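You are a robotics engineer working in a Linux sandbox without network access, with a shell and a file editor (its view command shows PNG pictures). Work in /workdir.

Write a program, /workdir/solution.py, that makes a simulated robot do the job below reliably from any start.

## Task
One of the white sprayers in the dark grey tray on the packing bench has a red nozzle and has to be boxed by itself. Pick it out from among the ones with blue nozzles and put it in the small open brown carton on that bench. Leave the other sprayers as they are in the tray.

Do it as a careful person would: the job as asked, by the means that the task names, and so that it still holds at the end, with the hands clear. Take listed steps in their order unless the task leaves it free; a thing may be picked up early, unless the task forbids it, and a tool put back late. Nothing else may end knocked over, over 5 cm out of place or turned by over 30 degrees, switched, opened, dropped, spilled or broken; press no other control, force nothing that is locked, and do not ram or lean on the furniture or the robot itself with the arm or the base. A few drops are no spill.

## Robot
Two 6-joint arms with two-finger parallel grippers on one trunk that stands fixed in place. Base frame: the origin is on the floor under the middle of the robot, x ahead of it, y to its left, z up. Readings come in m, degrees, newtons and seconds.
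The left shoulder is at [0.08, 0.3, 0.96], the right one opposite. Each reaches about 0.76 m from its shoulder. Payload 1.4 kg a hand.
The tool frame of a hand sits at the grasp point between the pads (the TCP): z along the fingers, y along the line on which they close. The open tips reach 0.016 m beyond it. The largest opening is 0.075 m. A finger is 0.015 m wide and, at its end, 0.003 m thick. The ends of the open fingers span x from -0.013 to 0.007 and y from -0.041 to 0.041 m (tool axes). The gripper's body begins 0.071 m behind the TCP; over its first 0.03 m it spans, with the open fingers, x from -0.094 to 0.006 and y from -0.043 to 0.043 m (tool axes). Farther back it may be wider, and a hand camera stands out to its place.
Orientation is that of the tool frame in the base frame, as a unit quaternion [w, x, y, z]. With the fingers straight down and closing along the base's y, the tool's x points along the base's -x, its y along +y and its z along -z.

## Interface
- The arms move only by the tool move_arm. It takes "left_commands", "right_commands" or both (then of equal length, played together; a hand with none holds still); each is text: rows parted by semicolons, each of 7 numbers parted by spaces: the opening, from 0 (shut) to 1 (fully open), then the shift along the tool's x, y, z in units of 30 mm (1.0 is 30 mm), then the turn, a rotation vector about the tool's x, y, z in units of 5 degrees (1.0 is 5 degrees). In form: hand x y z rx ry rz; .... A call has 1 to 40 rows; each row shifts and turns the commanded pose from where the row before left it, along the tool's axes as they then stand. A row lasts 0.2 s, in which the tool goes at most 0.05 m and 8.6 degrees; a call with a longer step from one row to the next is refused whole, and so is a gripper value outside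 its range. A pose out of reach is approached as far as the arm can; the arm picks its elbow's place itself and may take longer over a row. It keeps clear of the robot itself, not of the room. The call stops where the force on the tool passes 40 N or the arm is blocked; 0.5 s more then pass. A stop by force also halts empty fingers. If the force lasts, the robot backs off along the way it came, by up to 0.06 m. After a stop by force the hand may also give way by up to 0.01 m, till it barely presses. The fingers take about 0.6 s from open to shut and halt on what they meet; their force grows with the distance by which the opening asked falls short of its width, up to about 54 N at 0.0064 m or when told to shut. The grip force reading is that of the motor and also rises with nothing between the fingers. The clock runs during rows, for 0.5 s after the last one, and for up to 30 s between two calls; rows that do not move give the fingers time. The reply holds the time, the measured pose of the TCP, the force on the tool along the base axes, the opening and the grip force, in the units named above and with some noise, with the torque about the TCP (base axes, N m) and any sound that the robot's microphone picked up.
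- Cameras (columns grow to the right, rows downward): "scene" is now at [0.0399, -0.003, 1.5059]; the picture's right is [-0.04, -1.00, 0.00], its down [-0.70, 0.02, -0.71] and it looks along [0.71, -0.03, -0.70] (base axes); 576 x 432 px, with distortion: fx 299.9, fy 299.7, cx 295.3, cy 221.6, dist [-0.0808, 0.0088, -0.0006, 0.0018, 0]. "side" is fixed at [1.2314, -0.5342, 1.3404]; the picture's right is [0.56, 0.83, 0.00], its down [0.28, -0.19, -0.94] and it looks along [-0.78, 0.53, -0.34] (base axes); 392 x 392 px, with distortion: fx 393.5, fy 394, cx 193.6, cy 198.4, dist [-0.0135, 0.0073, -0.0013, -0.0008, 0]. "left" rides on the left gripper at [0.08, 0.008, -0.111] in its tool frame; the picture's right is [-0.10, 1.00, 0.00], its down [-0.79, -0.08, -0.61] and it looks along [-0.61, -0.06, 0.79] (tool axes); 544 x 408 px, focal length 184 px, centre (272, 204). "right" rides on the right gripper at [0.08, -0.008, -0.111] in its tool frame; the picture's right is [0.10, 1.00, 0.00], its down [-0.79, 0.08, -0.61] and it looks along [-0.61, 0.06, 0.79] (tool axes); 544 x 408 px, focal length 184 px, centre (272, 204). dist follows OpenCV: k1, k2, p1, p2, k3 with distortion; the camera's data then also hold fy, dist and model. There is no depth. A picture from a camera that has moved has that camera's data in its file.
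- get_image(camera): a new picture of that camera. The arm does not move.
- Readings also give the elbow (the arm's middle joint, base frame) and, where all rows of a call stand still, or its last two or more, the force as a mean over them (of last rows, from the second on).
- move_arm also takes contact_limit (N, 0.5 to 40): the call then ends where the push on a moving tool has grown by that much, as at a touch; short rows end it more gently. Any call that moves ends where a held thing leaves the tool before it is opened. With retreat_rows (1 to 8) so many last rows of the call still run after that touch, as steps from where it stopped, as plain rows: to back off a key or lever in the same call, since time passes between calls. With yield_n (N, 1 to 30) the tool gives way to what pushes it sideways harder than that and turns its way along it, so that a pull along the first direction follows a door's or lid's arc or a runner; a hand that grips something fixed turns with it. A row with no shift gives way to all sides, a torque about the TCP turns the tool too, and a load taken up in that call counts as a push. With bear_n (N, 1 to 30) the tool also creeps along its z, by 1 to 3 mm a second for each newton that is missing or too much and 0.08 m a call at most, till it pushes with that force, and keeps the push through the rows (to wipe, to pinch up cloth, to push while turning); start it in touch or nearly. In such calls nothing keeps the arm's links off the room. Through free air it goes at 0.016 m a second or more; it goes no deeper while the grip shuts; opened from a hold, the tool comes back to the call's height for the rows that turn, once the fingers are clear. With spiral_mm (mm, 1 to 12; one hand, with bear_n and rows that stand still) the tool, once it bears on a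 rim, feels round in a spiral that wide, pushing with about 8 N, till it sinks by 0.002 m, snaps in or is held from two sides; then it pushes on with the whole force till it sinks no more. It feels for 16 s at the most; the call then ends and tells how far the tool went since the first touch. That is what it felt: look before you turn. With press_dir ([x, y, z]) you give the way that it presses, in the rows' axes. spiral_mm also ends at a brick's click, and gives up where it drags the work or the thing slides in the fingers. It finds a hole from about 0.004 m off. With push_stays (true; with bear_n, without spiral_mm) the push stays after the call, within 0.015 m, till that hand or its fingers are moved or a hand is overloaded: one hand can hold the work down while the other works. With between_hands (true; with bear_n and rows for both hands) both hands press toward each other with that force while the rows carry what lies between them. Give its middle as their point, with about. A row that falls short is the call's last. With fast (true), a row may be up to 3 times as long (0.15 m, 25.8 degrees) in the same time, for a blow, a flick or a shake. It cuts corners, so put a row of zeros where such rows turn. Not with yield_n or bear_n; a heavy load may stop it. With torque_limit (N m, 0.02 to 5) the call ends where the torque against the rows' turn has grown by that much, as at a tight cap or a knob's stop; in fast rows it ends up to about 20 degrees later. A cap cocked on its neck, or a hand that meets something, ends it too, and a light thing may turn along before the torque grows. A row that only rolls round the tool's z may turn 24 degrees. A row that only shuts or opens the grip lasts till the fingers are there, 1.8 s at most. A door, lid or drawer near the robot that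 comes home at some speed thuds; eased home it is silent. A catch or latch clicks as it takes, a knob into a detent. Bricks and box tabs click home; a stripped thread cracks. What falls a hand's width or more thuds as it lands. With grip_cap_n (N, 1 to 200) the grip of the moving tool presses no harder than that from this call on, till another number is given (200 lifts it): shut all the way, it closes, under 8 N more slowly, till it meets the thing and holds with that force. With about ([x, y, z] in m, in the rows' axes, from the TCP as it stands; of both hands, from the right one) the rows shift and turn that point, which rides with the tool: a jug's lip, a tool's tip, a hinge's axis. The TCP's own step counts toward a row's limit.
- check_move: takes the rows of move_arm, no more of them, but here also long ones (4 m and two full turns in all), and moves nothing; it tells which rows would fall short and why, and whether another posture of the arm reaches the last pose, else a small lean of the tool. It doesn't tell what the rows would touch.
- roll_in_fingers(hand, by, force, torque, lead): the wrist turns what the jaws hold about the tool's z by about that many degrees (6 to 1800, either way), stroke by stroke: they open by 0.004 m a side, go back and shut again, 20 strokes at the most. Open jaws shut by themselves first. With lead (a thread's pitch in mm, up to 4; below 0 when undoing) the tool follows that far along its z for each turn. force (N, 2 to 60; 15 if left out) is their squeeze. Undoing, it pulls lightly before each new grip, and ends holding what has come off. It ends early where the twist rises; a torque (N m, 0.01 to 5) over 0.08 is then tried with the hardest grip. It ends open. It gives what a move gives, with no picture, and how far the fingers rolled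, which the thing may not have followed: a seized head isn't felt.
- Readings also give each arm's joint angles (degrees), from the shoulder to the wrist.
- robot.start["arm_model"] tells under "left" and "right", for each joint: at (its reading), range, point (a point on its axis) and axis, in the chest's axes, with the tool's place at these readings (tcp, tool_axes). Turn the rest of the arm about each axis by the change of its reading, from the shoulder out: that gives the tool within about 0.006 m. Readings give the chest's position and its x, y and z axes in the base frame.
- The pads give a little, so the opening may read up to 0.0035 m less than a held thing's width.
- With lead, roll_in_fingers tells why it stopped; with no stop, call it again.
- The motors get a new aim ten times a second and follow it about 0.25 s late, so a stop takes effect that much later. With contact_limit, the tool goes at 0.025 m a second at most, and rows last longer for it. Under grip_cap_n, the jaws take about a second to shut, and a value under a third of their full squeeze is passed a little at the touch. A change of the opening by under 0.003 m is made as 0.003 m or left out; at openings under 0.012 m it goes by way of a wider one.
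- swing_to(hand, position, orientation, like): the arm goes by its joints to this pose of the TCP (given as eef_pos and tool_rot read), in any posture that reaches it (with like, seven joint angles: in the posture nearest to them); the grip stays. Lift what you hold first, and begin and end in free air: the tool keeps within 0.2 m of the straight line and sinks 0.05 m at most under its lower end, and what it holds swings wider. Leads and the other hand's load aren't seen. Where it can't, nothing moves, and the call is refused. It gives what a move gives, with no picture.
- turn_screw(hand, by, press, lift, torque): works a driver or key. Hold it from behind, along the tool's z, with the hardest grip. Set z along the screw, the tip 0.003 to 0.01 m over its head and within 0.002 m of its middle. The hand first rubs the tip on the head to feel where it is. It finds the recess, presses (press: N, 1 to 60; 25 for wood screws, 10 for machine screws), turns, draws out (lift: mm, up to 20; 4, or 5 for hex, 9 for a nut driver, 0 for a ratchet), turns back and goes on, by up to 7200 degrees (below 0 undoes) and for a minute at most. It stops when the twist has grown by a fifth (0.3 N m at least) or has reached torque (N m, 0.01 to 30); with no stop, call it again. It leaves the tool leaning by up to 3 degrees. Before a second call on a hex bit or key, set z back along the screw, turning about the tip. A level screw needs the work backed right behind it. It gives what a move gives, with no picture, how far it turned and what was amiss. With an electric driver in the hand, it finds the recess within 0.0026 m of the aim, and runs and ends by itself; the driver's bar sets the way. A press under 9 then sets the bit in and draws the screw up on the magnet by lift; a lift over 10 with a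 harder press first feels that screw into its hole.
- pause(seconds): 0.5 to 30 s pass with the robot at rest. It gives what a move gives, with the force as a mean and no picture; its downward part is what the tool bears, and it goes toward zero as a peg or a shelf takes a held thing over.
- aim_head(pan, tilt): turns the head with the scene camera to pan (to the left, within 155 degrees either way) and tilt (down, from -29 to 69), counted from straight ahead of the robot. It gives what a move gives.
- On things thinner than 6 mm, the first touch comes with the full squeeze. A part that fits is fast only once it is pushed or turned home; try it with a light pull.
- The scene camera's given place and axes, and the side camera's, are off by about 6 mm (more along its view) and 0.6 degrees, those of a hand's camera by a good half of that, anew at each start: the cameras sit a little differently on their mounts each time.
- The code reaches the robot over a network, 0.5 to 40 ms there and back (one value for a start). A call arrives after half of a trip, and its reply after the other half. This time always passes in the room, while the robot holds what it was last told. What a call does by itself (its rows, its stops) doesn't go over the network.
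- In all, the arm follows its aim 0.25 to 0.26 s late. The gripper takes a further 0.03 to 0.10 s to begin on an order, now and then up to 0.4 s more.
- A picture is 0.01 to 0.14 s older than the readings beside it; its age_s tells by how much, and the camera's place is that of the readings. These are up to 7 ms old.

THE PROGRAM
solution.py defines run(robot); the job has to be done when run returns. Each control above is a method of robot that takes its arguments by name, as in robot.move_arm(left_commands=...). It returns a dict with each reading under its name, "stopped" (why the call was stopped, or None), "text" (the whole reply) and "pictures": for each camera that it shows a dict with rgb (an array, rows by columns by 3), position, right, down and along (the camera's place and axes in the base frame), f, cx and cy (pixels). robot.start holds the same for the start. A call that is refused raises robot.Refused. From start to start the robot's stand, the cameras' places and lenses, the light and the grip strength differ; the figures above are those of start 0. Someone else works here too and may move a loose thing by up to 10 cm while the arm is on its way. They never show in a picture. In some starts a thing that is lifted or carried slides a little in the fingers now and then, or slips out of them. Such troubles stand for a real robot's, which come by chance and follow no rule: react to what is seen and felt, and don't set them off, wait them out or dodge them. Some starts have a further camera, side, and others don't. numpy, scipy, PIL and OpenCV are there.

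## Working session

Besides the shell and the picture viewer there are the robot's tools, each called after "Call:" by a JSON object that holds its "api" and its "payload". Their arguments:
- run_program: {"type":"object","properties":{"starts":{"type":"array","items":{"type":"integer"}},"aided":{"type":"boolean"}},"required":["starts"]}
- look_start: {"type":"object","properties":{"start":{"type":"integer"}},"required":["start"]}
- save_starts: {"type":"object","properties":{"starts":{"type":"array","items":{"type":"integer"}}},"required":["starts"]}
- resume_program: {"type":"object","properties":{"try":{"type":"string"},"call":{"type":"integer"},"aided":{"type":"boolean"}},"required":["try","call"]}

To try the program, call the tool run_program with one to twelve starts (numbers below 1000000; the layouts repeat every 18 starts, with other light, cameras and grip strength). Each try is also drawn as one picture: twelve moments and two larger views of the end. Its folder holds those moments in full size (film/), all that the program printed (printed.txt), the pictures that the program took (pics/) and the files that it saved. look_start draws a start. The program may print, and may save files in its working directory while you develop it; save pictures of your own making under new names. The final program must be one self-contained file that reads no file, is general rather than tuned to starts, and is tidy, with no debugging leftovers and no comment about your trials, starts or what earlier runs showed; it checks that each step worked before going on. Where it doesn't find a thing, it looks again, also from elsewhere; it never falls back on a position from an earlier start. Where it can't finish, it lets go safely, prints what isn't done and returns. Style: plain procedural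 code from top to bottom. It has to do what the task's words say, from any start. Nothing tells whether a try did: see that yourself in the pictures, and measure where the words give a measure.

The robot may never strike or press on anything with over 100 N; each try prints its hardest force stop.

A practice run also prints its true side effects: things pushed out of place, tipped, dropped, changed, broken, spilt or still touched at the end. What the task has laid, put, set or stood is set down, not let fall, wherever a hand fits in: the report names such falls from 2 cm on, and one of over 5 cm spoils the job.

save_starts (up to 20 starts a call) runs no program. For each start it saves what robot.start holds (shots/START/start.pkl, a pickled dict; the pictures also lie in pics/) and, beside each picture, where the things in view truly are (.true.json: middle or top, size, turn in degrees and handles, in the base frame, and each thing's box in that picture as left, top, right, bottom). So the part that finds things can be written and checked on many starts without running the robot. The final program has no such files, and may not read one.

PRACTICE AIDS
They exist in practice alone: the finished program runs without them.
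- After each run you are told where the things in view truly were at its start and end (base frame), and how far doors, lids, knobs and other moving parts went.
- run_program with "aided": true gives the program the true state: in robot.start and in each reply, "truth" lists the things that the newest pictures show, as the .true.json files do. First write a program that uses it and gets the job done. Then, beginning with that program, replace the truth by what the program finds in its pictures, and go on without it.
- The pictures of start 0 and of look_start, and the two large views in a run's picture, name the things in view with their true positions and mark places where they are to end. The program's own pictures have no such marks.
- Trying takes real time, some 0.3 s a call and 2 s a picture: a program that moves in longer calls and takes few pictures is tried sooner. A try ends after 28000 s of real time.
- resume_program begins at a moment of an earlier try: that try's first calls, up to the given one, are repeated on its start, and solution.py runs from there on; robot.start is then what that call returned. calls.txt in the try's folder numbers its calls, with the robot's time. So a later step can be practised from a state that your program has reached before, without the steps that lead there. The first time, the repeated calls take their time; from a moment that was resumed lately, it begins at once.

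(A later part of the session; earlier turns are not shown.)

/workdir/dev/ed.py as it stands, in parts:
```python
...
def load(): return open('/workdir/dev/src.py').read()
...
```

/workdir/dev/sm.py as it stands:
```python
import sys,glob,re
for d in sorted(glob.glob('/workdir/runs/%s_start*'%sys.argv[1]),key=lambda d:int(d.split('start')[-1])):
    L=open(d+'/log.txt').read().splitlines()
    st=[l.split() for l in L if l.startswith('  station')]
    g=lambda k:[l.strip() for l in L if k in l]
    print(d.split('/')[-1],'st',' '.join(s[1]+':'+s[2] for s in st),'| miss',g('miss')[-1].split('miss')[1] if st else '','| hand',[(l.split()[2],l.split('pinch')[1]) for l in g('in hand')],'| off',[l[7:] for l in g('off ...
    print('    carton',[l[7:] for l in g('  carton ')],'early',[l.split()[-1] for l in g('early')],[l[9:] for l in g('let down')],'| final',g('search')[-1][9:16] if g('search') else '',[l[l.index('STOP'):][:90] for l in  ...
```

Call:
{"api": "run_program", "payload": {"starts": [101,777,4242,31337,90210,123457,500003,765432,999001,20264]}}

```text
start 101: the program ran to its end; ended at 63 s after 37 calls; force stops 0; side effects: none; picture: runs/013_start101/film.png
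truly, at the start (base frame, m): red tipped sprayer middle [0.571, 0.208, 0.954], turned -88.0 degrees; small carton near flap middle [0.504, -0.16, 0.974], turned to 158.0 degrees (shut -90.0, open 158.0); sprayer trigger middle [0.574, 0.292, 0.921], turned to -0.0 degrees (shut 0.0, open 20.0); trigger sprayer middle [0.575, 0.321, 0.954], turned -92.0 degrees; trigger sprayer middle [0.575, 0.434, 0.954], turned -92.0 degrees; sprayer trigger middle [0.574, 0.405, 0.921], turned to -0.0 degrees (shut 0.0, open 20.0); sprayer trigger middle [0.572, 0.179, 0.921], turned to -0.0 degrees (shut 0.0, open 20.0); grey lane tray middle [0.64, 0.28, 0.894], turned -90.0 degrees; sprayer trigger middle [0.64, 0.292, 0.921], turned to -0.0 degrees (shut 0.0, open 20.0); trigger sprayer middle [0.639, 0.321, 0.954], turned -89.0 degrees; trigger sprayer middle [0.639, 0.434, 0.954], turned -89.0 degrees; sprayer trigger middle [0.64, 0.405, 0.921], turned to -0.0 degrees (shut 0.0, open 20.0); sprayer trigger middle [0.64, 0.179, 0.921], turned to -0.0 degrees (shut 0.0, open 20.0); small carton right flap middle [0.66, -0.351, 0.969], turned to 158.0 degrees (shut -90.0, open 158.0); trigger sprayer middle [0.639, 0.208, 0.954], turned -89.0 degrees; small open carton middle [0.66, -0.16, 0.955], turned -90.0 degrees
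truly, at the end (base frame, m): red tipped sprayer middle [0.611, -0.127, 0.956], turned -99.0 degrees; small open carton top [0.66, -0.16, 0.886], turned -90.0 degrees; small carton near flap middle [0.504, -0.16, 0.974], turned to 158.0 degrees (shut -90.0, open 158.0); sprayer trigger middle [0.607, -0.155, 0.923], turned to -0.0 degrees (shut 0.0, open 20.0); sprayer trigger middle [0.574, 0.405, 0.921], turned to -0.0 degrees (shut 0.0, open 20.0); trigger sprayer middle [0.575, 0.434, 0.954], turned -92.0 degrees; small carton right flap middle [0.66, -0.351, 0.969], turned to 158.0 degrees (shut -90.0, open 158.0); sprayer trigger middle [0.574, 0.292, 0.921], turned to -0.0 degrees (shut 0.0, open 20.0); small open carton middle [0.66, -0.16, 0.955], turned -90.0 degrees; trigger sprayer middle [0.575, 0.321, 0.954], turned -92.0 degrees; sprayer trigger middle [0.64, 0.405, 0.921], turned to -0.0 degrees (shut 0.0, open 20.0); trigger sprayer middle [0.639, 0.434, 0.954], turned -89.0 degrees; sprayer trigger middle [0.64, 0.292, 0.921], turned to -0.0 degrees (shut 0.0, open 20.0); trigger sprayer middle [0.639, 0.321, 0.954], turned -89.0 degrees; grey lane tray middle [0.64, 0.28, 0.894], turned -90.0 degrees
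truly, parts that move: small carton near flap turns from -90 (shut) to 158 (open) degrees: 158 at the start, 158 to 158 on the way, 158 at the end; sprayer trigger turns from 0 (shut) to 20 (open) degrees: -0 at the start, -0 to -0 on the way, -0 at the end; sprayer trigger turns from 0 (shut) to 20 (open) degrees: -0 at the start, -0 to -0 on the way, -0 at the end; sprayer trigger turns from 0 (shut) to 20 (open) degrees: -0 at the start, -0 to -0 on the way, -0 at the end; sprayer trigger turns from 0 (shut) to 20 (open) degrees: -0 at the start, -0 to -0 on the way, -0 at the end; sprayer trigger turns from 0 (shut) to 20 (open) degrees: -0 at the start, -0 to -0 on the way, -0 at the end; sprayer trigger turns from 0 (shut) to 20 (open) degrees: -0 at the start, -0 to -0 on the way, -0 at the end; small carton right flap turns from -90 (shut) to 158 (open) degrees: 158 at the start, 158 to 158 on the way, 158 at the end
The red sprayer is in the carton.

start 777: the program ran to its end; ended at 61 s after 37 calls; force stops 0; side effects: none; picture: runs/013_start777/film.png
truly, at the start (base frame, m): red tipped sprayer middle [0.571, 0.258, 0.954], turned -88.0 degrees; small open carton top [0.66, -0.11, 0.886], turned -90.0 degrees; trigger sprayer middle [0.575, 0.371, 0.954], turned -92.0 degrees; sprayer trigger middle [0.574, 0.342, 0.921], turned to -0.0 degrees (shut 0.0, open 20.0); sprayer trigger middle [0.572, 0.229, 0.921], turned to -0.0 degrees (shut 0.0, open 20.0); small carton near flap middle [0.504, -0.11, 0.974], turned to 158.0 degrees (shut -90.0, open 158.0); trigger sprayer middle [0.575, 0.484, 0.954], turned -92.0 degrees; sprayer trigger middle [0.574, 0.455, 0.921], turned to -0.0 degrees (shut 0.0, open 20.0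); trigger sprayer middle [0.639, 0.371, 0.954], turned -89.0 degrees; grey lane tray middle [0.64, 0.33, 0.894], turned -90.0 degrees; sprayer trigger middle [0.64, 0.342, 0.921], turned to -0.0 degrees (shut 0.0, open 20.0); sprayer trigger middle [0.64, 0.229, 0.921], turned to -0.0 degrees (shut 0.0, open 20.0); trigger sprayer middle [0.639, 0.258, 0.954], turned -89.0 degrees; trigger sprayer middle [0.639, 0.484, 0.954], turned -89.0 degrees; small carton right flap middle [0.66, -0.301, 0.969], turned to 158.0 degrees (shut -90.0, open 158.0); sprayer trigger middle [0.64, 0.455, 0.921], turned to -0.0 degrees (shut 0.0, open 20.0)
truly, at the end (base frame, m): red tipped sprayer middle [0.644, -0.079, 0.956], turned -94.0 degrees; small open carton top [0.66, -0.11, 0.886], turned -90.0 degrees; small carton near flap middle [0.504, -0.11, 0.974], turned to 158.0 degrees (shut -90.0, open 158.0); sprayer trigger middle [0.574, 0.455, 0.921], turned to -0.0 degrees (shut 0.0, open 20.0); sprayer trigger middle [0.574, 0.342, 0.921], turned to -0.0 degrees (shut 0.0, open 20.0); trigger sprayer middle [0.575, 0.484, 0.954], turned -92.0 degrees; small carton right flap middle [0.66, -0.301, 0.969], turned to 158.0 degrees (shut -90.0, open 158.0); trigger sprayer middle [0.575, 0.371, 0.954], turned -92.0 degrees; sprayer trigger middle [0.642, -0.108, 0.923], turned to -0.0 degrees (shut 0.0, open 20.0); small open carton middle [0.66, -0.11, 0.955], turned -90.0 degrees; sprayer trigger middle [0.64, 0.455, 0.921], turned to -0.0 degrees (shut 0.0, open 20.0); sprayer trigger middle [0.64, 0.342, 0.921], turned to -0.0 degrees (shut 0.0, open 20.0); trigger sprayer middle [0.639, 0.484, 0.954], turned -89.0 degrees; trigger sprayer middle [0.639, 0.371, 0.954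], turned -89.0 degrees; grey lane tray middle [0.64, 0.33, 0.894], turned -90.0 degrees; sprayer trigger middle [0.64, 0.229, 0.921], turned to -0.0 degrees (shut 0.0, open 20.0)
truly, parts that move: sprayer trigger turns from 0 (shut) to 20 (open) degrees: -0 at the start, -0 to -0 on the way, -0 at the end; sprayer trigger turns from 0 (shut) to 20 (open) degrees: -0 at the start, -0 to -0 on the way, -0 at the end; small carton near flap turns from -90 (shut) to 158 (open) degrees: 158 at the start, 158 to 158 on the way, 158 at the end; sprayer trigger turns from 0 (shut) to 20 (open) degrees: -0 at the start, -0 to -0 on the way, -0 at the end; sprayer trigger turns from 0 (shut) to 20 (open) degrees: -0 at the start, -0 to -0 on the way, -0 at the end; sprayer trigger turns from 0 (shut) to 20 (open) degrees: -0 at the start, -0 to -0 on the way, -0 at the end; small carton right flap turns from -90 (shut) to 158 (open) degrees: 158 at the start, 158 to 158 on the way, 158 at the end; sprayer trigger turns from 0 (shut) to 20 (open) degrees: -0 at the start, -0 to -0 on the way, -0 at the end
The red sprayer is in the carton.

start 4242: the program ran to its end; ended at 66 s after 38 calls; force stops 0; side effects: none; picture: runs/013_start4242/film.png
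truly, at the start (base frame, m): red tipped sprayer middle [0.521, 0.258, 0.954], turned -88.0 degrees; trigger sprayer middle [0.525, 0.371, 0.954], turned -92.0 degrees; sprayer trigger middle [0.524, 0.342, 0.921], turned to -0.0 degrees (shut 0.0, open 20.0); sprayer trigger middle [0.522, 0.229, 0.921], turned to -0.0 degrees (shut 0.0, open 20.0); trigger sprayer middle [0.525, 0.484, 0.954], turned -92.0 degrees; small carton near flap middle [0.454, -0.11, 0.974], turned to 158.0 degrees (shut -90.0, open 158.0); sprayer trigger middle [0.524, 0.455, 0.921], turned to -0.0 degrees (shut 0.0, open 20.0); grey lane tray middle [0.59, 0.33, 0.894], turned -90.0 degrees; trigger sprayer middle [0.589, 0.371, 0.954], turned -89.0 degrees; sprayer trigger middle [0.59, 0.342, 0.921], turned to -0.0 degrees (shut 0.0, open 20.0); sprayer trigger middle [0.59, 0.229, 0.921], turned to -0.0 degrees (shut 0.0, open 20.0); trigger sprayer middle [0.589, 0.258, 0.954], turned -89.0 degrees; trigger sprayer middle [0.589, 0.484, 0.954], turned -89.0 degrees; small carton right flap middle [0.61, -0.301, 0.969], turned to 158.0 degrees (shut -90.0, open 158.0); sprayer trigger middle [0.59, 0.455, 0.921], turned to -0.0 degrees (shut 0.0, open 20.0); trigger sprayer middle [0.658, 0.371, 0.954], turned -91.0 degrees
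truly, at the end (base frame, m): red tipped sprayer middle [0.6, -0.15, 0.956], turned -94.0 degrees; small open carton top [0.61, -0.11, 0.886], turned -90.0 degrees; small carton near flap middle [0.454, -0.11, 0.974], turned to 158.0 degrees (shut -90.0, open 158.0); small carton right flap middle [0.61, -0.301, 0.969], turned to 158.0 degrees (shut -90.0, open 158.0); sprayer trigger middle [0.524, 0.455, 0.921], turned to -0.0 degrees (shut 0.0, open 20.0); sprayer trigger middle [0.524, 0.343, 0.921], turned to -0.0 degrees (shut 0.0, open 20.0); sprayer trigger middle [0.598, -0.178, 0.923], turned to -0.0 degrees (shut 0.0, open 20.0); trigger sprayer middle [0.525, 0.484, 0.954], turned -92.0 degrees; trigger sprayer middle [0.526, 0.371, 0.954], turned -93.0 degrees; small open carton middle [0.61, -0.11, 0.955], turned -90.0 degrees; sprayer trigger middle [0.59, 0.455, 0.921], turned to -0.0 degrees (shut 0.0, open 20.0); sprayer trigger middle [0.59, 0.342, 0.921], turned to -0.0 degrees (shut 0.0, open 20.0); trigger sprayer middle [0.589, 0.484, 0.954], turned -89.0 degrees; trigger sprayer middle [0.589, 0.371, 0.954], turned -89.0 degrees; grey lane tray middle [0.59, 0.33, 0.894], turned -90.0 degrees; sprayer trigger middle [0.59, 0.229, 0.921], turned to -0.0 degrees (shut 0.0, open 20.0)
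truly, parts that move: sprayer trigger turns from 0 (shut) to 20 (open) degrees: -0 at the start, -0 to -0 on the way, -0 at the end; sprayer trigger turns from 0 (shut) to 20 (open) degrees: -0 at the start, -0 to -0 on the way, -0 at the end; small carton near flap turns from -90 (shut) to 158 (open) degrees: 158 at the start, 158 to 158 on the way, 158 at the end; sprayer trigger turns from 0 (shut) to 20 (open) degrees: -0 at the start, -0 to -0 on the way, -0 at the end; sprayer trigger turns from 0 (shut) to 20 (open) degrees: -0 at the start, -0 to -0 on the way, -0 at the end; sprayer trigger turns from 0 (shut) to 20 (open) degrees: -0 at the start, -0 to -0 on the way, -0 at the end; small carton right flap turns from -90 (shut) to 158 (open) degrees: 158 at the start, 158 to 158 on the way, 158 at the end; sprayer trigger turns from 0 (shut) to 20 (open) degrees: -0 at the start, -0 to -0 on the way, -0 at the end
The red sprayer is in the carton.

start 31337: the program ran to its end; ended at 62 s after 35 calls; force stops 0; side effects: none; picture: runs/013_start31337/film.png
truly, at the start (base frame, m): red tipped sprayer middle [0.571, 0.208, 0.954], turned -88.0 degrees; small carton near flap middle [0.504, -0.16, 0.974], turned to 158.0 degrees (shut -90.0, open 158.0); sprayer trigger middle [0.574, 0.292, 0.921], turned to -0.0 degrees (shut 0.0, open 20.0); trigger sprayer middle [0.575, 0.321, 0.954], turned -92.0 degrees; trigger sprayer middle [0.575, 0.434, 0.954], turned -92.0 degrees; sprayer trigger middle [0.574, 0.405, 0.921], turned to -0.0 degrees (shut 0.0, open 20.0); sprayer trigger middle [0.572, 0.179, 0.921], turned to -0.0 degrees (shut 0.0, open 20.0); grey lane tray middle [0.64, 0.28, 0.894], turned -90.0 degrees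; sprayer trigger middle [0.64, 0.292, 0.921], turned to -0.0 degrees (shut 0.0, open 20.0); trigger sprayer middle [0.639, 0.321, 0.954], turned -89.0 degrees; trigger sprayer middle [0.639, 0.434, 0.954], turned -89.0 degrees; sprayer trigger middle [0.64, 0.405, 0.921], turned to -0.0 degrees (shut 0.0, open 20.0); sprayer trigger middle [0.64, 0.179, 0.921], turned to -0.0 degrees (shut 0.0, open 20.0); small carton right flap middle [0.66, -0.351, 0.969], turned to 158.0 degrees (shut -90.0, open 158.0); trigger sprayer middle [0.639, 0.208, 0.954], turned -89.0 degrees; small open carton middle [0.66, -0.16, 0.955], turned -90.0 degrees
truly, at the end (base frame, m): red tipped sprayer middle [0.611, -0.12, 0.956], turned -100.0 degrees; small open carton top [0.66, -0.16, 0.886], turned -90.0 degrees; small carton near flap middle [0.504, -0.16, 0.974], turned to 158.0 degrees (shut -90.0, open 158.0); sprayer trigger middle [0.606, -0.148, 0.923], turned to -0.0 degrees (shut 0.0, open 20.0); sprayer trigger middle [0.574, 0.405, 0.921], turned to -0.0 degrees (shut 0.0, open 20.0); trigger sprayer middle [0.575, 0.434, 0.954], turned -92.0 degrees; small carton right flap middle [0.66, -0.351, 0.969], turned to 158.0 degrees (shut -90.0, open 158.0); sprayer trigger middle [0.574, 0.292, 0.921], turned to -0.0 degrees (shut 0.0, open 20.0); small open carton middle [0.66, -0.16, 0.955], turned -90.0 degrees; trigger sprayer middle [0.575, 0.321, 0.954], turned -92.0 degrees; sprayer trigger middle [0.64, 0.405, 0.921], turned to -0.0 degrees (shut 0.0, open 20.0); trigger sprayer middle [0.639, 0.434, 0.954], turned -89.0 degrees; sprayer trigger middle [0.64, 0.292, 0.921], turned to -0.0 degrees (shut 0.0, open 20.0); trigger sprayer middle [0.639, 0.321,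 0.954], turned -89.0 degrees; grey lane tray middle [0.64, 0.28, 0.894], turned -90.0 degrees
truly, parts that move: small carton near flap turns from -90 (shut) to 158 (open) degrees: 158 at the start, 158 to 158 on the way, 158 at the end; sprayer trigger turns from 0 (shut) to 20 (open) degrees: -0 at the start, -0 to -0 on the way, -0 at the end; sprayer trigger turns from 0 (shut) to 20 (open) degrees: -0 at the start, -0 to -0 on the way, -0 at the end; sprayer trigger turns from 0 (shut) to 20 (open) degrees: -0 at the start, -0 to -0 on the way, -0 at the end; sprayer trigger turns from 0 (shut) to 20 (open) degrees: -0 at the start, -0 to -0 on the way, -0 at the end; sprayer trigger turns from 0 (shut) to 20 (open) degrees: -0 at the start, -0 to -0 on the way, -0 at the end; sprayer trigger turns from 0 (shut) to 20 (open) degrees: -0 at the start, -0 to -0 on the way, -0 at the end; small carton right flap turns from -90 (shut) to 158 (open) degrees: 158 at the start, 158 to 158 on the way, 158 at the end
The red sprayer is in the carton.

start 90210: the program ran to its end; ended at 65 s after 38 calls; force stops 0; side effects: none; picture: runs/013_start90210/film.png
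truly, at the start (base frame, m): red tipped sprayer middle [0.521, 0.258, 0.954], turned -88.0 degrees; trigger sprayer middle [0.525, 0.371, 0.954], turned -92.0 degrees; sprayer trigger middle [0.524, 0.342, 0.921], turned to -0.0 degrees (shut 0.0, open 20.0); sprayer trigger middle [0.522, 0.229, 0.921], turned to -0.0 degrees (shut 0.0, open 20.0); trigger sprayer middle [0.525, 0.484, 0.954], turned -92.0 degrees; small carton near flap middle [0.454, -0.11, 0.974], turned to 158.0 degrees (shut -90.0, open 158.0); sprayer trigger middle [0.524, 0.455, 0.921], turned to -0.0 degrees (shut 0.0, open 20.0); trigger sprayer middle [0.589, 0.371, 0.954], turned -89.0 degrees; grey lane tray middle [0.59, 0.33, 0.894], turned -90.0 degrees; sprayer trigger middle [0.59, 0.342, 0.921], turned to -0.0 degrees (shut 0.0, open 20.0); sprayer trigger middle [0.59, 0.229, 0.921], turned to -0.0 degrees (shut 0.0, open 20.0); trigger sprayer middle [0.589, 0.258, 0.954], turned -89.0 degrees; trigger sprayer middle [0.589, 0.484, 0.954], turned -89.0 degrees; small carton right flap middle [0.61, -0.301, 0.969], turned to 158.0 degrees (shut -90.0, open 158.0); sprayer trigger middle [0.59, 0.455, 0.921], turned to -0.0 degrees (shut 0.0, open 20.0); trigger sprayer middle [0.658, 0.371, 0.954], turned -91.0 degrees
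truly, at the end (base frame, m): red tipped sprayer middle [0.616, -0.151, 0.956], turned -84.0 degrees; small carton near flap middle [0.454, -0.11, 0.974], turned to 158.0 degrees (shut -90.0, open 158.0); small carton right flap middle [0.61, -0.301, 0.969], turned to 158.0 degrees (shut -90.0, open 158.0); sprayer trigger middle [0.524, 0.455, 0.921], turned to -0.0 degrees (shut 0.0, open 20.0); sprayer trigger middle [0.524, 0.342, 0.921], turned to -0.0 degrees (shut 0.0, open 20.0); trigger sprayer middle [0.525, 0.484, 0.954], turned -92.0 degrees; trigger sprayer middle [0.525, 0.371, 0.954], turned -92.0 degrees; sprayer trigger middle [0.619, -0.179, 0.923], turned to -0.0 degrees (shut 0.0, open 20.0); small open carton middle [0.61, -0.11, 0.955], turned -90.0 degrees; sprayer trigger middle [0.59, 0.455, 0.921], turned to -0.0 degrees (shut 0.0, open 20.0); sprayer trigger middle [0.59, 0.342, 0.921], turned to -0.0 degrees (shut 0.0, open 20.0); trigger sprayer middle [0.589, 0.484, 0.954], turned -89.0 degrees; trigger sprayer middle [0.589, 0.371, 0.954], turned -89.0 degrees; grey lane tray middle [0.59, 0.33, 0.894], turned -90.0 degrees; sprayer trigger middle [0.59, 0.229, 0.921], turned to -0.0 degrees (shut 0.0, open 20.0); trigger sprayer middle [0.589, 0.258, 0.954], turned -89.0 degrees
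truly, parts that move: sprayer trigger turns from 0 (shut) to 20 (open) degrees: -0 at the start, -0 to -0 on the way, -0 at the end; sprayer trigger turns from 0 (shut) to 20 (open) degrees: -0 at the start, -0 to -0 on the way, -0 at the end; small carton near flap turns from -90 (shut) to 158 (open) degrees: 158 at the start, 158 to 158 on the way, 158 at the end; sprayer trigger turns from 0 (shut) to 20 (open) degrees: -0 at the start, -0 to -0 on the way, -0 at the end; sprayer trigger turns from 0 (shut) to 20 (open) degrees: -0 at the start, -0 to -0 on the way, -0 at the end; sprayer trigger turns from 0 (shut) to 20 (open) degrees: -0 at the start, -0 to -0 on the way, -0 at the end; small carton right flap turns from -90 (shut) to 158 (open) degrees: 158 at the start, 158 to 158 on the way, 158 at the end; sprayer trigger turns from 0 (shut) to 20 (open) degrees: -0 at the start, -0 to -0 on the way, -0 at the end
The red sprayer is in the carton.

start 123457: the program ran to its end; ended at 62 s after 36 calls; force stops 0; side effects: none; picture: runs/013_start123457/film.png
truly, at the start (base frame, m): red tipped sprayer middle [0.571, 0.208, 0.954], turned -88.0 degrees; small carton near flap middle [0.504, -0.16, 0.974], turned to 158.0 degrees (shut -90.0, open 158.0); trigger sprayer middle [0.575, 0.321, 0.954], turned -92.0 degrees; sprayer trigger middle [0.574, 0.292, 0.921], turned to -0.0 degrees (shut 0.0, open 20.0); trigger sprayer middle [0.575, 0.434, 0.954], turned -92.0 degrees; sprayer trigger middle [0.574, 0.405, 0.921], turned to -0.0 degrees (shut 0.0, open 20.0); sprayer trigger middle [0.572, 0.179, 0.921], turned to -0.0 degrees (shut 0.0, open 20.0); grey lane tray middle [0.64, 0.28, 0.894], turned -90.0 degrees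; sprayer trigger middle [0.64, 0.292, 0.921], turned to -0.0 degrees (shut 0.0, open 20.0); trigger sprayer middle [0.639, 0.321, 0.954], turned -89.0 degrees; trigger sprayer middle [0.639, 0.434, 0.954], turned -89.0 degrees; sprayer trigger middle [0.64, 0.405, 0.921], turned to -0.0 degrees (shut 0.0, open 20.0); sprayer trigger middle [0.64, 0.179, 0.921], turned to -0.0 degrees (shut 0.0, open 20.0); trigger sprayer middle [0.639, 0.208, 0.954], turned -89.0 degrees; small carton right flap middle [0.66, -0.351, 0.969], turned to 158.0 degrees (shut -90.0, open 158.0); small open carton middle [0.66, -0.16, 0.955], turned -90.0 degrees
truly, at the end (base frame, m): red tipped sprayer middle [0.599, -0.122, 0.956], turned -99.0 degrees; small open carton top [0.66, -0.16, 0.886], turned -90.0 degrees; small carton near flap middle [0.504, -0.16, 0.974], turned to 158.0 degrees (shut -90.0, open 158.0); sprayer trigger middle [0.595, -0.15, 0.923], turned to -0.0 degrees (shut 0.0, open 20.0); sprayer trigger middle [0.574, 0.405, 0.921], turned to -0.0 degrees (shut 0.0, open 20.0); trigger sprayer middle [0.575, 0.434, 0.954], turned -92.0 degrees; small carton right flap middle [0.66, -0.35, 0.969], turned to 158.0 degrees (shut -90.0, open 158.0); sprayer trigger middle [0.574, 0.292, 0.921], turned to -0.0 degrees (shut 0.0, open 20.0); small open carton middle [0.66, -0.16, 0.955], turned -90.0 degrees; trigger sprayer middle [0.575, 0.321, 0.954], turned -92.0 degrees; sprayer trigger middle [0.64, 0.405, 0.921], turned to -0.0 degrees (shut 0.0, open 20.0); trigger sprayer middle [0.639, 0.434, 0.954], turned -89.0 degrees; sprayer trigger middle [0.64, 0.292, 0.921], turned to -0.0 degrees (shut 0.0, open 20.0); trigger sprayer middle [0.639, 0.321, 0.954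], turned -89.0 degrees; grey lane tray middle [0.64, 0.28, 0.894], turned -90.0 degrees
truly, parts that move: small carton near flap turns from -90 (shut) to 158 (open) degrees: 158 at the start, 158 to 158 on the way, 158 at the end; sprayer trigger turns from 0 (shut) to 20 (open) degrees: -0 at the start, -0 to -0 on the way, -0 at the end; sprayer trigger turns from 0 (shut) to 20 (open) degrees: -0 at the start, -0 to -0 on the way, -0 at the end; sprayer trigger turns from 0 (shut) to 20 (open) degrees: -0 at the start, -0 to -0 on the way, -0 at the end; sprayer trigger turns from 0 (shut) to 20 (open) degrees: -0 at the start, -0 to -0 on the way, -0 at the end; sprayer trigger turns from 0 (shut) to 20 (open) degrees: -0 at the start, -0 to -0 on the way, -0 at the end; sprayer trigger turns from 0 (shut) to 20 (open) degrees: -0 at the start, -0 to -0 on the way, -0 at the end; small carton right flap turns from -90 (shut) to 158 (open) degrees: 158 at the start, 158 to 158 on the way, 158 at the end
The red sprayer is in the carton.

start 500003: the program ran to its end; ended at 63 s after 36 calls; force stops 0; side effects: none; picture: runs/013_start500003/film.png
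truly, at the start (base frame, m): red tipped sprayer middle [0.571, 0.208, 0.954], turned -88.0 degrees; small carton near flap middle [0.504, -0.16, 0.974], turned to 158.0 degrees (shut -90.0, open 158.0); sprayer trigger middle [0.574, 0.292, 0.921], turned to -0.0 degrees (shut 0.0, open 20.0); trigger sprayer middle [0.575, 0.321, 0.954], turned -92.0 degrees; trigger sprayer middle [0.575, 0.434, 0.954], turned -92.0 degrees; sprayer trigger middle [0.574, 0.405, 0.921], turned to -0.0 degrees (shut 0.0, open 20.0); sprayer trigger middle [0.572, 0.179, 0.921], turned to -0.0 degrees (shut 0.0, open 20.0); grey lane tray middle [0.64, 0.28, 0.894], turned -90.0 degrees; sprayer trigger middle [0.64, 0.292, 0.921], turned to -0.0 degrees (shut 0.0, open 20.0); trigger sprayer middle [0.639, 0.321, 0.954], turned -89.0 degrees; trigger sprayer middle [0.639, 0.434, 0.954], turned -89.0 degrees; sprayer trigger middle [0.64, 0.405, 0.921], turned to -0.0 degrees (shut 0.0, open 20.0); sprayer trigger middle [0.64, 0.179, 0.921], turned to -0.0 degrees (shut 0.0, open 20.0); small carton right flap middle [0.66, -0.351, 0.969], turned to 158.0 degrees (shut -90.0, open 158.0); trigger sprayer middle [0.639, 0.208, 0.954], turned -89.0 degrees; small open carton middle [0.66, -0.16, 0.955], turned -90.0 degrees
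truly, at the end (base frame, m): red tipped sprayer middle [0.613, -0.124, 0.956], turned -98.0 degrees; small open carton top [0.66, -0.16, 0.886], turned -90.0 degrees; small carton near flap middle [0.504, -0.16, 0.974], turned to 158.0 degrees (shut -90.0, open 158.0); sprayer trigger middle [0.608, -0.152, 0.923], turned to -0.0 degrees (shut 0.0, open 20.0); sprayer trigger middle [0.574, 0.405, 0.921], turned to -0.0 degrees (shut 0.0, open 20.0); trigger sprayer middle [0.575, 0.434, 0.954], turned -92.0 degrees; sprayer trigger middle [0.574, 0.292, 0.921], turned to -0.0 degrees (shut 0.0, open 20.0); small carton right flap middle [0.66, -0.351, 0.969], turned to 158.0 degrees (shut -90.0, open 158.0); trigger sprayer middle [0.575, 0.321, 0.954], turned -92.0 degrees; small open carton middle [0.66, -0.16, 0.955], turned -90.0 degrees; sprayer trigger middle [0.64, 0.405, 0.921], turned to -0.0 degrees (shut 0.0, open 20.0); trigger sprayer middle [0.639, 0.434, 0.954], turned -89.0 degrees; sprayer trigger middle [0.64, 0.292, 0.921], turned to -0.0 degrees (shut 0.0, open 20.0); trigger sprayer middle [0.639, 0.321, 0.954], turned -89.0 degrees; grey lane tray middle [0.64, 0.28, 0.894], turned -90.0 degrees
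truly, parts that move: small carton near flap turns from -90 (shut) to 158 (open) degrees: 158 at the start, 158 to 158 on the way, 158 at the end; sprayer trigger turns from 0 (shut) to 20 (open) degrees: -0 at the start, -0 to -0 on the way, -0 at the end; sprayer trigger turns from 0 (shut) to 20 (open) degrees: -0 at the start, -0 to -0 on the way, -0 at the end; sprayer trigger turns from 0 (shut) to 20 (open) degrees: -0 at the start, -0 to -0 on the way, -0 at the end; sprayer trigger turns from 0 (shut) to 20 (open) degrees: -0 at the start, -0 to -0 on the way, -0 at the end; sprayer trigger turns from 0 (shut) to 20 (open) degrees: -0 at the start, -0 to -0 on the way, -0 at the end; sprayer trigger turns from 0 (shut) to 20 (open) degrees: -0 at the start, -0 to -0 on the way, -0 at the end; small carton right flap turns from -90 (shut) to 158 (open) degrees: 158 at the start, 158 to 158 on the way, 158 at the end
The red sprayer is in the carton.

start 765432: the program ran to its end; ended at 62 s after 36 calls; force stops 0; side effects: none; picture: runs/013_start765432/film.png
truly, at the start (base frame, m): red tipped sprayer middle [0.571, 0.258, 0.954], turned -88.0 degrees; trigger sprayer middle [0.575, 0.371, 0.954], turned -92.0 degrees; sprayer trigger middle [0.574, 0.342, 0.921], turned to -0.0 degrees (shut 0.0, open 20.0); sprayer trigger middle [0.572, 0.229, 0.921], turned to -0.0 degrees (shut 0.0, open 20.0); small carton near flap middle [0.504, -0.11, 0.974], turned to 158.0 degrees (shut -90.0, open 158.0); trigger sprayer middle [0.575, 0.484, 0.954], turned -92.0 degrees; sprayer trigger middle [0.574, 0.455, 0.921], turned to -0.0 degrees (shut 0.0, open 20.0); trigger sprayer middle [0.639, 0.371, 0.954], turned -89.0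 degrees; grey lane tray middle [0.64, 0.33, 0.894], turned -90.0 degrees; sprayer trigger middle [0.64, 0.342, 0.921], turned to -0.0 degrees (shut 0.0, open 20.0); sprayer trigger middle [0.64, 0.229, 0.921], turned to -0.0 degrees (shut 0.0, open 20.0); trigger sprayer middle [0.639, 0.258, 0.954], turned -89.0 degrees; trigger sprayer middle [0.639, 0.484, 0.954], turned -89.0 degrees; small carton right flap middle [0.66, -0.301, 0.969], turned to 158.0 degrees (shut -90.0, open 158.0); sprayer trigger middle [0.64, 0.455, 0.921], turned to -0.0 degrees (shut 0.0, open 20.0); trigger sprayer middle [0.708, 0.371, 0.954], turned -91.0 degrees
truly, at the end (base frame, m): red tipped sprayer middle [0.646, -0.086, 0.956], turned -94.0 degrees; small open carton top [0.66, -0.11, 0.886], turned -90.0 degrees; small carton near flap middle [0.504, -0.11, 0.974], turned to 158.0 degrees (shut -90.0, open 158.0); sprayer trigger middle [0.574, 0.455, 0.921], turned to -0.0 degrees (shut 0.0, open 20.0); sprayer trigger middle [0.574, 0.342, 0.921], turned to -0.0 degrees (shut 0.0, open 20.0); trigger sprayer middle [0.575, 0.484, 0.954], turned -92.0 degrees; small carton right flap middle [0.66, -0.301, 0.969], turned to 158.0 degrees (shut -90.0, open 158.0); trigger sprayer middle [0.575, 0.371, 0.954], turned -92.0 degrees; sprayer trigger middle [0.644, -0.114, 0.923], turned to -0.0 degrees (shut 0.0, open 20.0); small open carton middle [0.66, -0.11, 0.955], turned -90.0 degrees; sprayer trigger middle [0.64, 0.455, 0.921], turned to -0.0 degrees (shut 0.0, open 20.0); sprayer trigger middle [0.64, 0.342, 0.921], turned to -0.0 degrees (shut 0.0, open 20.0); trigger sprayer middle [0.639, 0.484, 0.954], turned -89.0 degrees; trigger sprayer middle [0.639, 0.371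, 0.954], turned -89.0 degrees; grey lane tray middle [0.64, 0.33, 0.894], turned -90.0 degrees; sprayer trigger middle [0.64, 0.229, 0.921], turned to -0.0 degrees (shut 0.0, open 20.0)
truly, parts that move: sprayer trigger turns from 0 (shut) to 20 (open) degrees: -0 at the start, -0 to -0 on the way, -0 at the end; sprayer trigger turns from 0 (shut) to 20 (open) degrees: -0 at the start, -0 to -0 on the way, -0 at the end; small carton near flap turns from -90 (shut) to 158 (open) degrees: 158 at the start, 158 to 158 on the way, 158 at the end; sprayer trigger turns from 0 (shut) to 20 (open) degrees: -0 at the start, -0 to -0 on the way, -0 at the end; sprayer trigger turns from 0 (shut) to 20 (open) degrees: -0 at the start, -0 to -0 on the way, -0 at the end; sprayer trigger turns from 0 (shut) to 20 (open) degrees: -0 at the start, -0 to -0 on the way, -0 at the end; small carton right flap turns from -90 (shut) to 158 (open) degrees: 158 at the start, 158 to 158 on the way, 158 at the end; sprayer trigger turns from 0 (shut) to 20 (open) degrees: -0 at the start, -0 to -0 on the way, -0 at the end
The red sprayer is in the carton.

start 999001: the program ran to its end; ended at 168 s after 108 calls; force stops 0; side effects: none; picture: runs/013_start999001/film.png
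truly, at the start (base frame, m): red tipped sprayer middle [0.521, 0.258, 0.954], turned -88.0 degrees; trigger sprayer middle [0.525, 0.371, 0.954], turned -92.0 degrees; sprayer trigger middle [0.524, 0.342, 0.921], turned to -0.0 degrees (shut 0.0, open 20.0); sprayer trigger middle [0.522, 0.229, 0.921], turned to -0.0 degrees (shut 0.0, open 20.0); trigger sprayer middle [0.525, 0.484, 0.954], turned -92.0 degrees; small carton near flap middle [0.454, -0.11, 0.974], turned to 158.0 degrees (shut -90.0, open 158.0); sprayer trigger middle [0.524, 0.455, 0.921], turned to -0.0 degrees (shut 0.0, open 20.0); trigger sprayer middle [0.589, 0.371, 0.954], turned -89.0 degrees; grey lane tray middle [0.59, 0.33, 0.894], turned -90.0 degrees; sprayer trigger middle [0.59, 0.342, 0.921], turned to -0.0 degrees (shut 0.0, open 20.0); sprayer trigger middle [0.59, 0.229, 0.921], turned to -0.0 degrees (shut 0.0, open 20.0); trigger sprayer middle [0.589, 0.258, 0.954], turned -89.0 degrees; trigger sprayer middle [0.589, 0.484, 0.954], turned -89.0 degrees; small carton right flap middle [0.61, -0.301, 0.969], turned to 158.0 degrees (shut -90.0, open 158.0); sprayer trigger middle [0.59, 0.455, 0.921], turned to -0.0 degrees (shut 0.0, open 20.0); trigger sprayer middle [0.658, 0.371, 0.954], turned -91.0 degrees
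truly, at the end (base frame, m): red tipped sprayer middle [0.528, 0.248, 0.954], turned -87.0 degrees; small carton near flap middle [0.454, -0.11, 0.974], turned to 158.0 degrees (shut -90.0, open 158.0); small carton right flap middle [0.61, -0.301, 0.969], turned to 158.0 degrees (shut -90.0, open 158.0); sprayer trigger middle [0.524, 0.455, 0.921], turned to -0.0 degrees (shut 0.0, open 20.0); sprayer trigger middle [0.528, 0.347, 0.921], turned to -0.0 degrees (shut 0.0, open 20.0); trigger sprayer middle [0.525, 0.484, 0.954], turned -92.0 degrees; trigger sprayer middle [0.536, 0.374, 0.954], turned -106.0 degrees; small open carton middle [0.61, -0.11, 0.955], turned -90.0 degrees; sprayer trigger middle [0.529, 0.22, 0.921], turned to -0.0 degrees (shut 0.0, open 20.0); sprayer trigger middle [0.59, 0.455, 0.921], turned to -0.0 degrees (shut 0.0, open 20.0); sprayer trigger middle [0.59, 0.342, 0.921], turned to -0.0 degrees (shut 0.0, open 20.0); trigger sprayer middle [0.589, 0.484, 0.954], turned -89.0 degrees; trigger sprayer middle [0.589, 0.371, 0.954], turned -89.0 degrees; grey lane tray middle [0.59, 0.33, 0.894], turned -90.0 degrees; sprayer trigger middle [0.59, 0.229, 0.921], turned to -0.0 degrees (shut 0.0, open 20.0); trigger sprayer middle [0.589, 0.258, 0.954], turned -89.0 degrees
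truly, parts that move: sprayer trigger turns from 0 (shut) to 20 (open) degrees: -0 at the start, -0 to -0 on the way, -0 at the end; sprayer trigger turns from 0 (shut) to 20 (open) degrees: -0 at the start, -0 to -0 on the way, -0 at the end; small carton near flap turns from -90 (shut) to 158 (open) degrees: 158 at the start, 158 to 158 on the way, 158 at the end; sprayer trigger turns from 0 (shut) to 20 (open) degrees: -0 at the start, -0 to -0 on the way, -0 at the end; sprayer trigger turns from 0 (shut) to 20 (open) degrees: -0 at the start, -0 to -0 on the way, -0 at the end; sprayer trigger turns from 0 (shut) to 20 (open) degrees: -0 at the start, -0 to -0 on the way, -0 at the end; small carton right flap turns from -90 (shut) to 158 (open) degrees: 158 at the start, 158 to 158 on the way, 158 at the end; sprayer trigger turns from 0 (shut) to 20 (open) degrees: -0 at the start, -0 to -0 on the way, -0 at the end
Not done: the red sprayer could not be brought into the carton.

start 20264: the program ran to its end; ended at 62 s after 37 calls; force stops 0; side effects: none; picture: runs/013_start20264/film.png
truly, at the start (base frame, m): red tipped sprayer middle [0.521, 0.258, 0.954], turned -88.0 degrees; trigger sprayer middle [0.525, 0.371, 0.954], turned -92.0 degrees; sprayer trigger middle [0.524, 0.342, 0.921], turned to -0.0 degrees (shut 0.0, open 20.0); sprayer trigger middle [0.522, 0.229, 0.921], turned to -0.0 degrees (shut 0.0, open 20.0); trigger sprayer middle [0.525, 0.484, 0.954], turned -92.0 degrees; small carton near flap middle [0.454, -0.11, 0.974], turned to 158.0 degrees (shut -90.0, open 158.0); sprayer trigger middle [0.524, 0.455, 0.921], turned to -0.0 degrees (shut 0.0, open 20.0); trigger sprayer middle [0.589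, 0.371, 0.954], turned -89.0 degrees; grey lane tray middle [0.59, 0.33, 0.894], turned -90.0 degrees; sprayer trigger middle [0.59, 0.342, 0.921], turned to -0.0 degrees (shut 0.0, open 20.0); sprayer trigger middle [0.59, 0.229, 0.921], turned to -0.0 degrees (shut 0.0, open 20.0); trigger sprayer middle [0.589, 0.258, 0.954], turned -89.0 degrees; trigger sprayer middle [0.589, 0.484, 0.954], turned -89.0 degrees; small carton right flap middle [0.61, -0.301, 0.969], turned to 158.0 degrees (shut -90.0, open 158.0); sprayer trigger middle [0.59, 0.455, 0.921], turned to -0.0 degrees (shut 0.0, open 20.0); trigger sprayer middle [0.658, 0.371, 0.954], turned -91.0 degrees
truly, at the end (base frame, m): red tipped sprayer middle [0.574, -0.127, 0.956], turned -113.0 degrees; small open carton top [0.61, -0.11, 0.886], turned -90.0 degrees; small carton near flap middle [0.454, -0.11, 0.974], turned to 158.0 degrees (shut -90.0, open 158.0); sprayer trigger middle [0.563, -0.153, 0.923], turned to -0.0 degrees (shut 0.0, open 20.0); sprayer trigger middle [0.524, 0.342, 0.921], turned to -0.0 degrees (shut 0.0, open 20.0); sprayer trigger middle [0.524, 0.455, 0.921], turned to -0.0 degrees (shut 0.0, open 20.0); trigger sprayer middle [0.525, 0.484, 0.954], turned -92.0 degrees; small carton right flap middle [0.61, -0.301, 0.969], turned to 158.0 degrees (shut -90.0, open 158.0); trigger sprayer middle [0.525, 0.371, 0.954], turned -92.0 degrees; sprayer trigger middle [0.59, 0.342, 0.921], turned to -0.0 degrees (shut 0.0, open 20.0); sprayer trigger middle [0.59, 0.455, 0.921], turned to -0.0 degrees (shut 0.0, open 20.0); small open carton middle [0.61, -0.11, 0.955], turned -90.0 degrees; trigger sprayer middle [0.589, 0.484, 0.954], turned -89.0 degrees; trigger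 sprayer middle [0.589, 0.371, 0.954], turned -89.0 degrees; grey lane tray middle [0.59, 0.33, 0.894], turned -90.0 degrees; sprayer trigger middle [0.59, 0.229, 0.921], turned to -0.0 degrees (shut 0.0, open 20.0)
truly, parts that move: sprayer trigger turns from 0 (shut) to 20 (open) degrees: -0 at the start, -0 to -0 on the way, -0 at the end; sprayer trigger turns from 0 (shut) to 20 (open) degrees: -0 at the start, -0 to -0 on the way, -0 at the end; small carton near flap turns from -90 (shut) to 158 (open) degrees: 158 at the start, 158 to 158 on the way, 158 at the end; sprayer trigger turns from 0 (shut) to 20 (open) degrees: -0 at the start, -0 to -0 on the way, -0 at the end; sprayer trigger turns from 0 (shut) to 20 (open) degrees: -0 at the start, -0 to -0 on the way, -0 at the end; sprayer trigger turns from 0 (shut) to 20 (open) degrees: -0 at the start, -0 to -0 on the way, -0 at the end; small carton right flap turns from -90 (shut) to 158 (open) degrees: 158 at the start, 158 to 158 on the way, 158 at the end; sprayer trigger turns from 0 (shut) to 20 (open) degrees: -0 at the start, -0 to -0 on the way, -0 at the end
The red sprayer is in the carton.
```

```bash
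cd /workdir; sed -n 1,62p runs/013_start999001/log.txt | cut -c1-150; python3 dev/sm.py 013 | cut -c1-260 | grep -v "^    "
```

```text
move t 3.0 [300, 400, 1140] off [0, -1, -5] [-0.1, 0.7, 0.1] F [0.7, -0.9, 1.0] w 0.0751 0.0  reach 109
  #3 scene
  square [0.4 0.3 0.4] 0.55 588
  carton 0.60 [614, -118, 883] -1.5
  search [('1.96', [523, 228, 917], [90.4, -0.2, -0.1]), ('1.96', [523, 228, 916], [90.4, -0.2, -0.0]), ('1.67', [525, 231, 918], [-135.7, -0.3, 1.1])
move t 7.5 [425, 235, 1130] off [-1, 1, 1] [0.1, -0.5, 0.0] F [-4.0, 1.6, -6.4] w 0.0751 0.1  reach 70
  #5 left
  square [ 0.2  1.2 -2. ] 0.55 413
  search [('2.16', [531, 224, 913], [90.0, -0.0, -0.5]), ('1.76', [550, 218, 897], [66.7, 1.8, 89.4]), ('1.74', [546, 220, 901], [69.1, 1.7, 87.9])]
  plan [-16, -63] [84.  7.] [-25, 24] [ 3. -7. -9.] 30 [27, 24, 26]
  grip 70 30
move t 11.8 [425, 235, 1130] off [-2, 1, 1] [0.2, -0.3, -0.1] F [-1.5, -0.1, -1.3] w 0.0439 0.0  reach 70
move t 15.2 [458, 277, 1161] off [1, -1, -2] [0.5, 0.3, -0.2] F [3.5, 1.9, 4.7] w 0.0439 0.0  reach 149
  #8 left
  square [ 0.2  0.4 -1.5] 0.52 169
  gaps [9, 320]
  station 0 2.22 [533, 231, 913] [90.6, -0.6, -0.8] miss [-69, 121, 99]
move t 16.9 [483, 319, 1078] off [-1, -3, 6] [0.0, -0.2, 0.2] F [-0.7, -0.2, 2.2] w 0.0439 0.0  reach 182
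  #10 left
  square [-0.1  0.3 -1.4] 0.51 171
  gaps [2, 264]
  station 1 2.18 [535, 231, 910] [90.2, -0.7, -0.8] miss [-27, 51, 69]
move t 18.4 [501, 341, 1028] off [0, -3, 5] [0.4, -0.4, 0.1] F [0.7, -0.4, 2.8] w 0.0439 0.1  reach 175
  #12 left
  square [-0.3  0.3 -1.4] 0.46 181
  gaps [4]
  station 2 2.13 [534, 231, 911] [90.1, -0.7, -0.5] miss [-2, 5, 40]
move t 20.4 [534, 325, 1012] off [-4, -2, 1] [-0.1, -0.0, -0.4] F [-3.8, -1.5, -0.7] w 0.0439 0.1  reach 180
move t 21.1 [537, 326, 1011] off [-3, -1, 2] [-0.1, -0.1, -0.4] F [-3.8, -1.3, -0.5] w 0.0439 0.0  reach 177
  #15 left
  square [ 0.   0.7 -1.1] 0.47 193
  gaps [4]
  station 3 2.08 [533, 232, 911] [90.8, -0.7, -0.3] miss [1, 0, -1]
move t 25.0 [537, 326, 1011] off [-2, -1, 1] [-0.1, -0.2, -0.3] F [-3.6, -1.3, 0.2] w 0.0007 57.9  reach 177
move t 26.9 [537, 326, 1011] off [-2, -1, 1] [-0.1, -0.2, -0.3] F [-2.1, -0.4, 0.3] w 0.0445 0.0  reach 177
move t 30.8 [300, 403, 1142] off [1, 1, 3] [-0.0, -0.6, -0.1] F [0.9, 0.8, 2.0] w 0.0445 0.1  reach 111
  #20 scene
  square [0.4 0.3 0.4] 0.56 572
  carton 0.60 [614, -118, 883] -1.6
  search [('1.94', [527, 226, 915], [89.7, 0.0, -0.7]), ('1.66', [529, 230, 917], [-135.8, -0.0, 1.5]), ('1.59', [544, 233, 895], [114.8, -0.6, 89.8])
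move t 35.2 [430, 236, 1130] off [-1, 1, -1] [0.1, -0.4, 0.0] F [-4.8, 1.9, -7.0] w 0.0445 0.1  reach 70
  #22 left
  square [ 0.2  1.1 -2. ] 0.56 414
  search [('2.18', [533, 223, 914], [89.8, 0.1, -0.5]), ('1.74', [551, 218, 901], [68.1, 1.8, 89.2]), ('1.73', [532, 223, 914], [113.5, 0.3, 0.1])]
  plan [-42, -63] [73.  7.] [-30, 25] [ 6. -6. -8.] 30 [28, 24, 25]
  grip 70 30
move t 37.6 [430, 236, 1130] off [-1, 1, -1] [0.1, -0.3, -0.1] F [-2.8, 1.1, -3.8] w 0.0445 0.0  reach 70
move t 41.0 [460, 276, 1163] off [2, -1, -2] [0.4, 0.4, -0.3] F [3.9, 0.1, 2.4] w 0.0445 0.0  reach 148
  #25 left
  square [ 0.2  0.5 -1.6] 0.56 169
  gaps [9, 320]
  station 0 2.23 [536, 230, 911] [90.6, -0.2, -0.2] miss [-70, 123, 102]
move t 42.7 [487, 318, 1076] off [-1, -4, 4] [0.5, -0.6, 0.2] F [0.8, -0.5, 1.0] w 0.0445 0.1  reach 181
  #27 left
  square [-0.1  0.6 -1.4] 0.51 174
  gaps [3, 263]
  station 1 2.16 [538, 230, 907] [90.9, -0.7, 0.2] miss [-27, 49, 69]
move t 44.1 [506, 339, 1026] off [-1, -2, 5] [0.2, -0.4, 0.0] F [-0.2, 0.2, 3.3] w 0.0445 0.1  reach 177
  #29 left
  square [-0.2  0.6 -1.4] 0.46 184
  gaps [3]
  station 2 2.09 [535, 230, 909] [91.5, -1.2, 0.4] miss [0, 3, 38]
013_start101 st 0:2.18 1:2.17 2:2.11 3:2.04 | miss  [2, 1, -2] | hand [('1.93', ' [4, 1, -4] turned [-0.1, 0.9, 0.2]'), ('1.89', ' [6, 1, -3] turned [2.1, -0.4, 2.6]')] | off ['[2, -3, -8]']
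013_start777 st 0:2.20 1:2.12 2:2.07 3:1.98 | miss  [1, -1, -1] | hand [('1.80', ' [2, -1, -4] turned [4.7, 2.9, 3.0]'), ('1.89', ' [3, -1, -5] turned [0.4, -0.3, 2.3]')] | off ['[11, -12, -10]']
013_start4242 st 0:2.13 1:2.03 2:2.00 3:2.01 | miss  [-1, -1, 0] | hand [('1.97', ' [1, 1, -3] turned [-0.3, 0.9, -0.5]'), ('1.92', ' [2, 1, -2] turned [0.4, -0.6, 0.5]')] | off ['[6, 2, -14]']
013_start20264 st 0:2.18 1:2.15 2:2.13 3:2.05 | miss  [0, -1, -1] | hand [('1.77', ' [1, -2, -4] turned [3.3, 2.3, 2.7]'), ('1.92', ' [0, -2, -4] turned [1.3, -0.5, 2.8]')] | off ['[-8, -4, 1]']
013_start31337 st 0:2.21 1:2.16 2:2.11 3:2.05 | miss  [0, 0, 0] | hand [('1.83', ' [1, 0, -2] turned [5.1, 3.0, 3.6]'), ('1.95', ' [3, -1, -2] turned [-1.3, -1.7, 0.5]')] | off ['[-3, 4, -4]']
013_start90210 st 0:2.25 1:2.11 2:2.09 3:2.02 | miss  [1, 0, -2] | hand [('1.86', ' [3, 1, -4] turned [-0.4, -0.1, -1.5]'), ('1.85', ' [5, 2, -3] turned [-1.4, -0.4, -0.3]')] | off ['[-18, 1, 5]']
013_start123457 st 0:2.24 1:2.12 2:2.08 3:2.01 | miss  [1, 2, 0] | hand [('1.88', ' [4, 1, -2] turned [-1.4, -0.1, -0.8]'), ('1.91', ' [5, 1, -2] turned [1.2, -0.0, 0.9]')] | off ['[9, -14, 5]']
013_start500003 st 0:2.18 1:2.10 2:2.08 3:2.04 | miss  [2, 0, 0] | hand [('1.87', ' [3, 1, -1] turned [0.3, -0.5, 0.2]'), ('1.82', ' [5, 2, 0] turned [-0.9, -0.3, 0.1]')] | off ['[-5, 6, -13]']
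013_start765432 st 0:2.21 1:2.18 2:2.13 3:2.07 | miss  [1, 0, 1] | hand [('1.90', ' [1, 0, -3] turned [0.8, 2.1, 0.2]'), ('1.98', ' [2, 0, -3] turned [-0.9, -0.2, -1.0]')] | off ['[-7, 6, -3]']
013_start999001 st 0:2.22 1:2.18 2:2.13 3:2.08 0:2.23 1:2.16 2:2.09 3:2.04 0:2.18 1:2.12 2:2.06 3:2.03 0:2.22 1:2.17 2:2.13 3:2.06 0:2.24 1:2.18 2:2.12 3:2.08 0:2.25 1:2.18 2:2.12 3:2.05 | miss  [1, -1, 0] | hand [] | off []
```

```bash
cd /workdir; grep -E "station 3|w 0.00" runs/013_start999001/log.txt | cut -c1-140; echo; for d in runs/012* runs/013*; do echo -n "${d:5}: "; grep -E "w 0.00" $d/log.txt | head -1 | sed 's/.* w / /' | cut -c1-14 | tr '\n' ' '; done; echo; python3 - <<'E'
import pickle,cv2,numpy as np
ims=[]
for s,i in [(999001,15),(999001,12),(4242,None),(20264,None)]:
    L=pickle.load(open('/workdir/runs/013_start%d/log.pkl'%s,'rb'))
    if i is None:
        j=[k for k,l in enumerate(L) if l[0]=='move_arm' and l[2]['left_gripper_width']<.01][0]; i=j-1
    im=L[i][2]['pictures']['left']['rgb'][20:290,130:430]
    ims.append(cv2.resize(im,None,fx=1.7,fy=1.7,interpolation=cv2.INTER_CUBIC))
cv2.imwrite('/tmp/m.png',np.hstack(ims)[...,::-1])
E
```

```text
  station 3 2.08 [533, 232, 911] [90.8, -0.7, -0.3] miss [1, 0, -1]
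move t 25.0 [537, 326, 1011] off [-2, -1, 1] [-0.1, -0.2, -0.3] F [-3.6, -1.3, 0.2] w 0.0007 57.9  reach 177
  station 3 2.04 [534, 230, 910] [91.5, -1.0, 0.6] miss [1, 0, 0]
move t 50.8 [539, 324, 1012] off [-3, 0, 2] [-0.0, 0.1, -0.3] F [-3.2, -0.2, -0.2] w 0.001 50.0  reach 178
  station 3 2.03 [538, 229, 911] [91.7, -0.9, -0.1] miss [1, -2, -1]
move t 77.0 [541, 322, 1010] off [-2, 0, 2] [0.0, -0.1, -0.3] F [-2.5, -0.6, -0.3] w 0.0003 54.2  reach 177
  station 3 2.06 [538, 227, 910] [92.0, -0.9, 0.5] miss [1, -2, -2]
move t 102.9 [542, 320, 1010] off [-2, 1, 1] [0.2, 0.1, -0.4] F [-2.9, -0.9, -0.8] w 0.0003 57.7  reach 177
  station 3 2.08 [538, 225, 910] [92.1, -0.8, 1.3] miss [0, -2, 0]
move t 129.2 [543, 319, 1011] off [-3, 0, 1] [0.0, -0.1, -0.5] F [-2.8, -0.2, 0.0] w 0.0003 43.0  reach 175
  station 3 2.05 [540, 225, 911] [92.2, -0.8, 0.3] miss [1, -1, 0]
move t 154.5 [544, 319, 1011] off [-3, -1, 1] [0.2, 0.0, -0.6] F [-2.3, -0.7, -0.6] w 0.0003 57.9  reach 178

012_start26:  0.0032 28.0   012_start27:  0.002 26.2  r 012_start28:  0.0022 26.5   012_start29:  0.0032 25.6   012_start30:  0.0021 28.4   012_start31:  0.003 24.7  r 012_start32:  0.003 24.5  r 012_start33:  0.0024 28.7   012_start34:  0.003 28.7  r 013_start101:  0.0024 26.4   013_start123457:  0.0019 25.5   013_start20264:  0.0023 25.0   013_start31337:  0.0021 26.4   013_start4242:  0.0014 28.4   013_start500003:  0.0031 25.6   013_start765432:  0.0027 28.9   013_start777:  0.0024 26.2   013_start90210:  0.003 28.6  r 013_start999001:  0.0007 57.9   
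```

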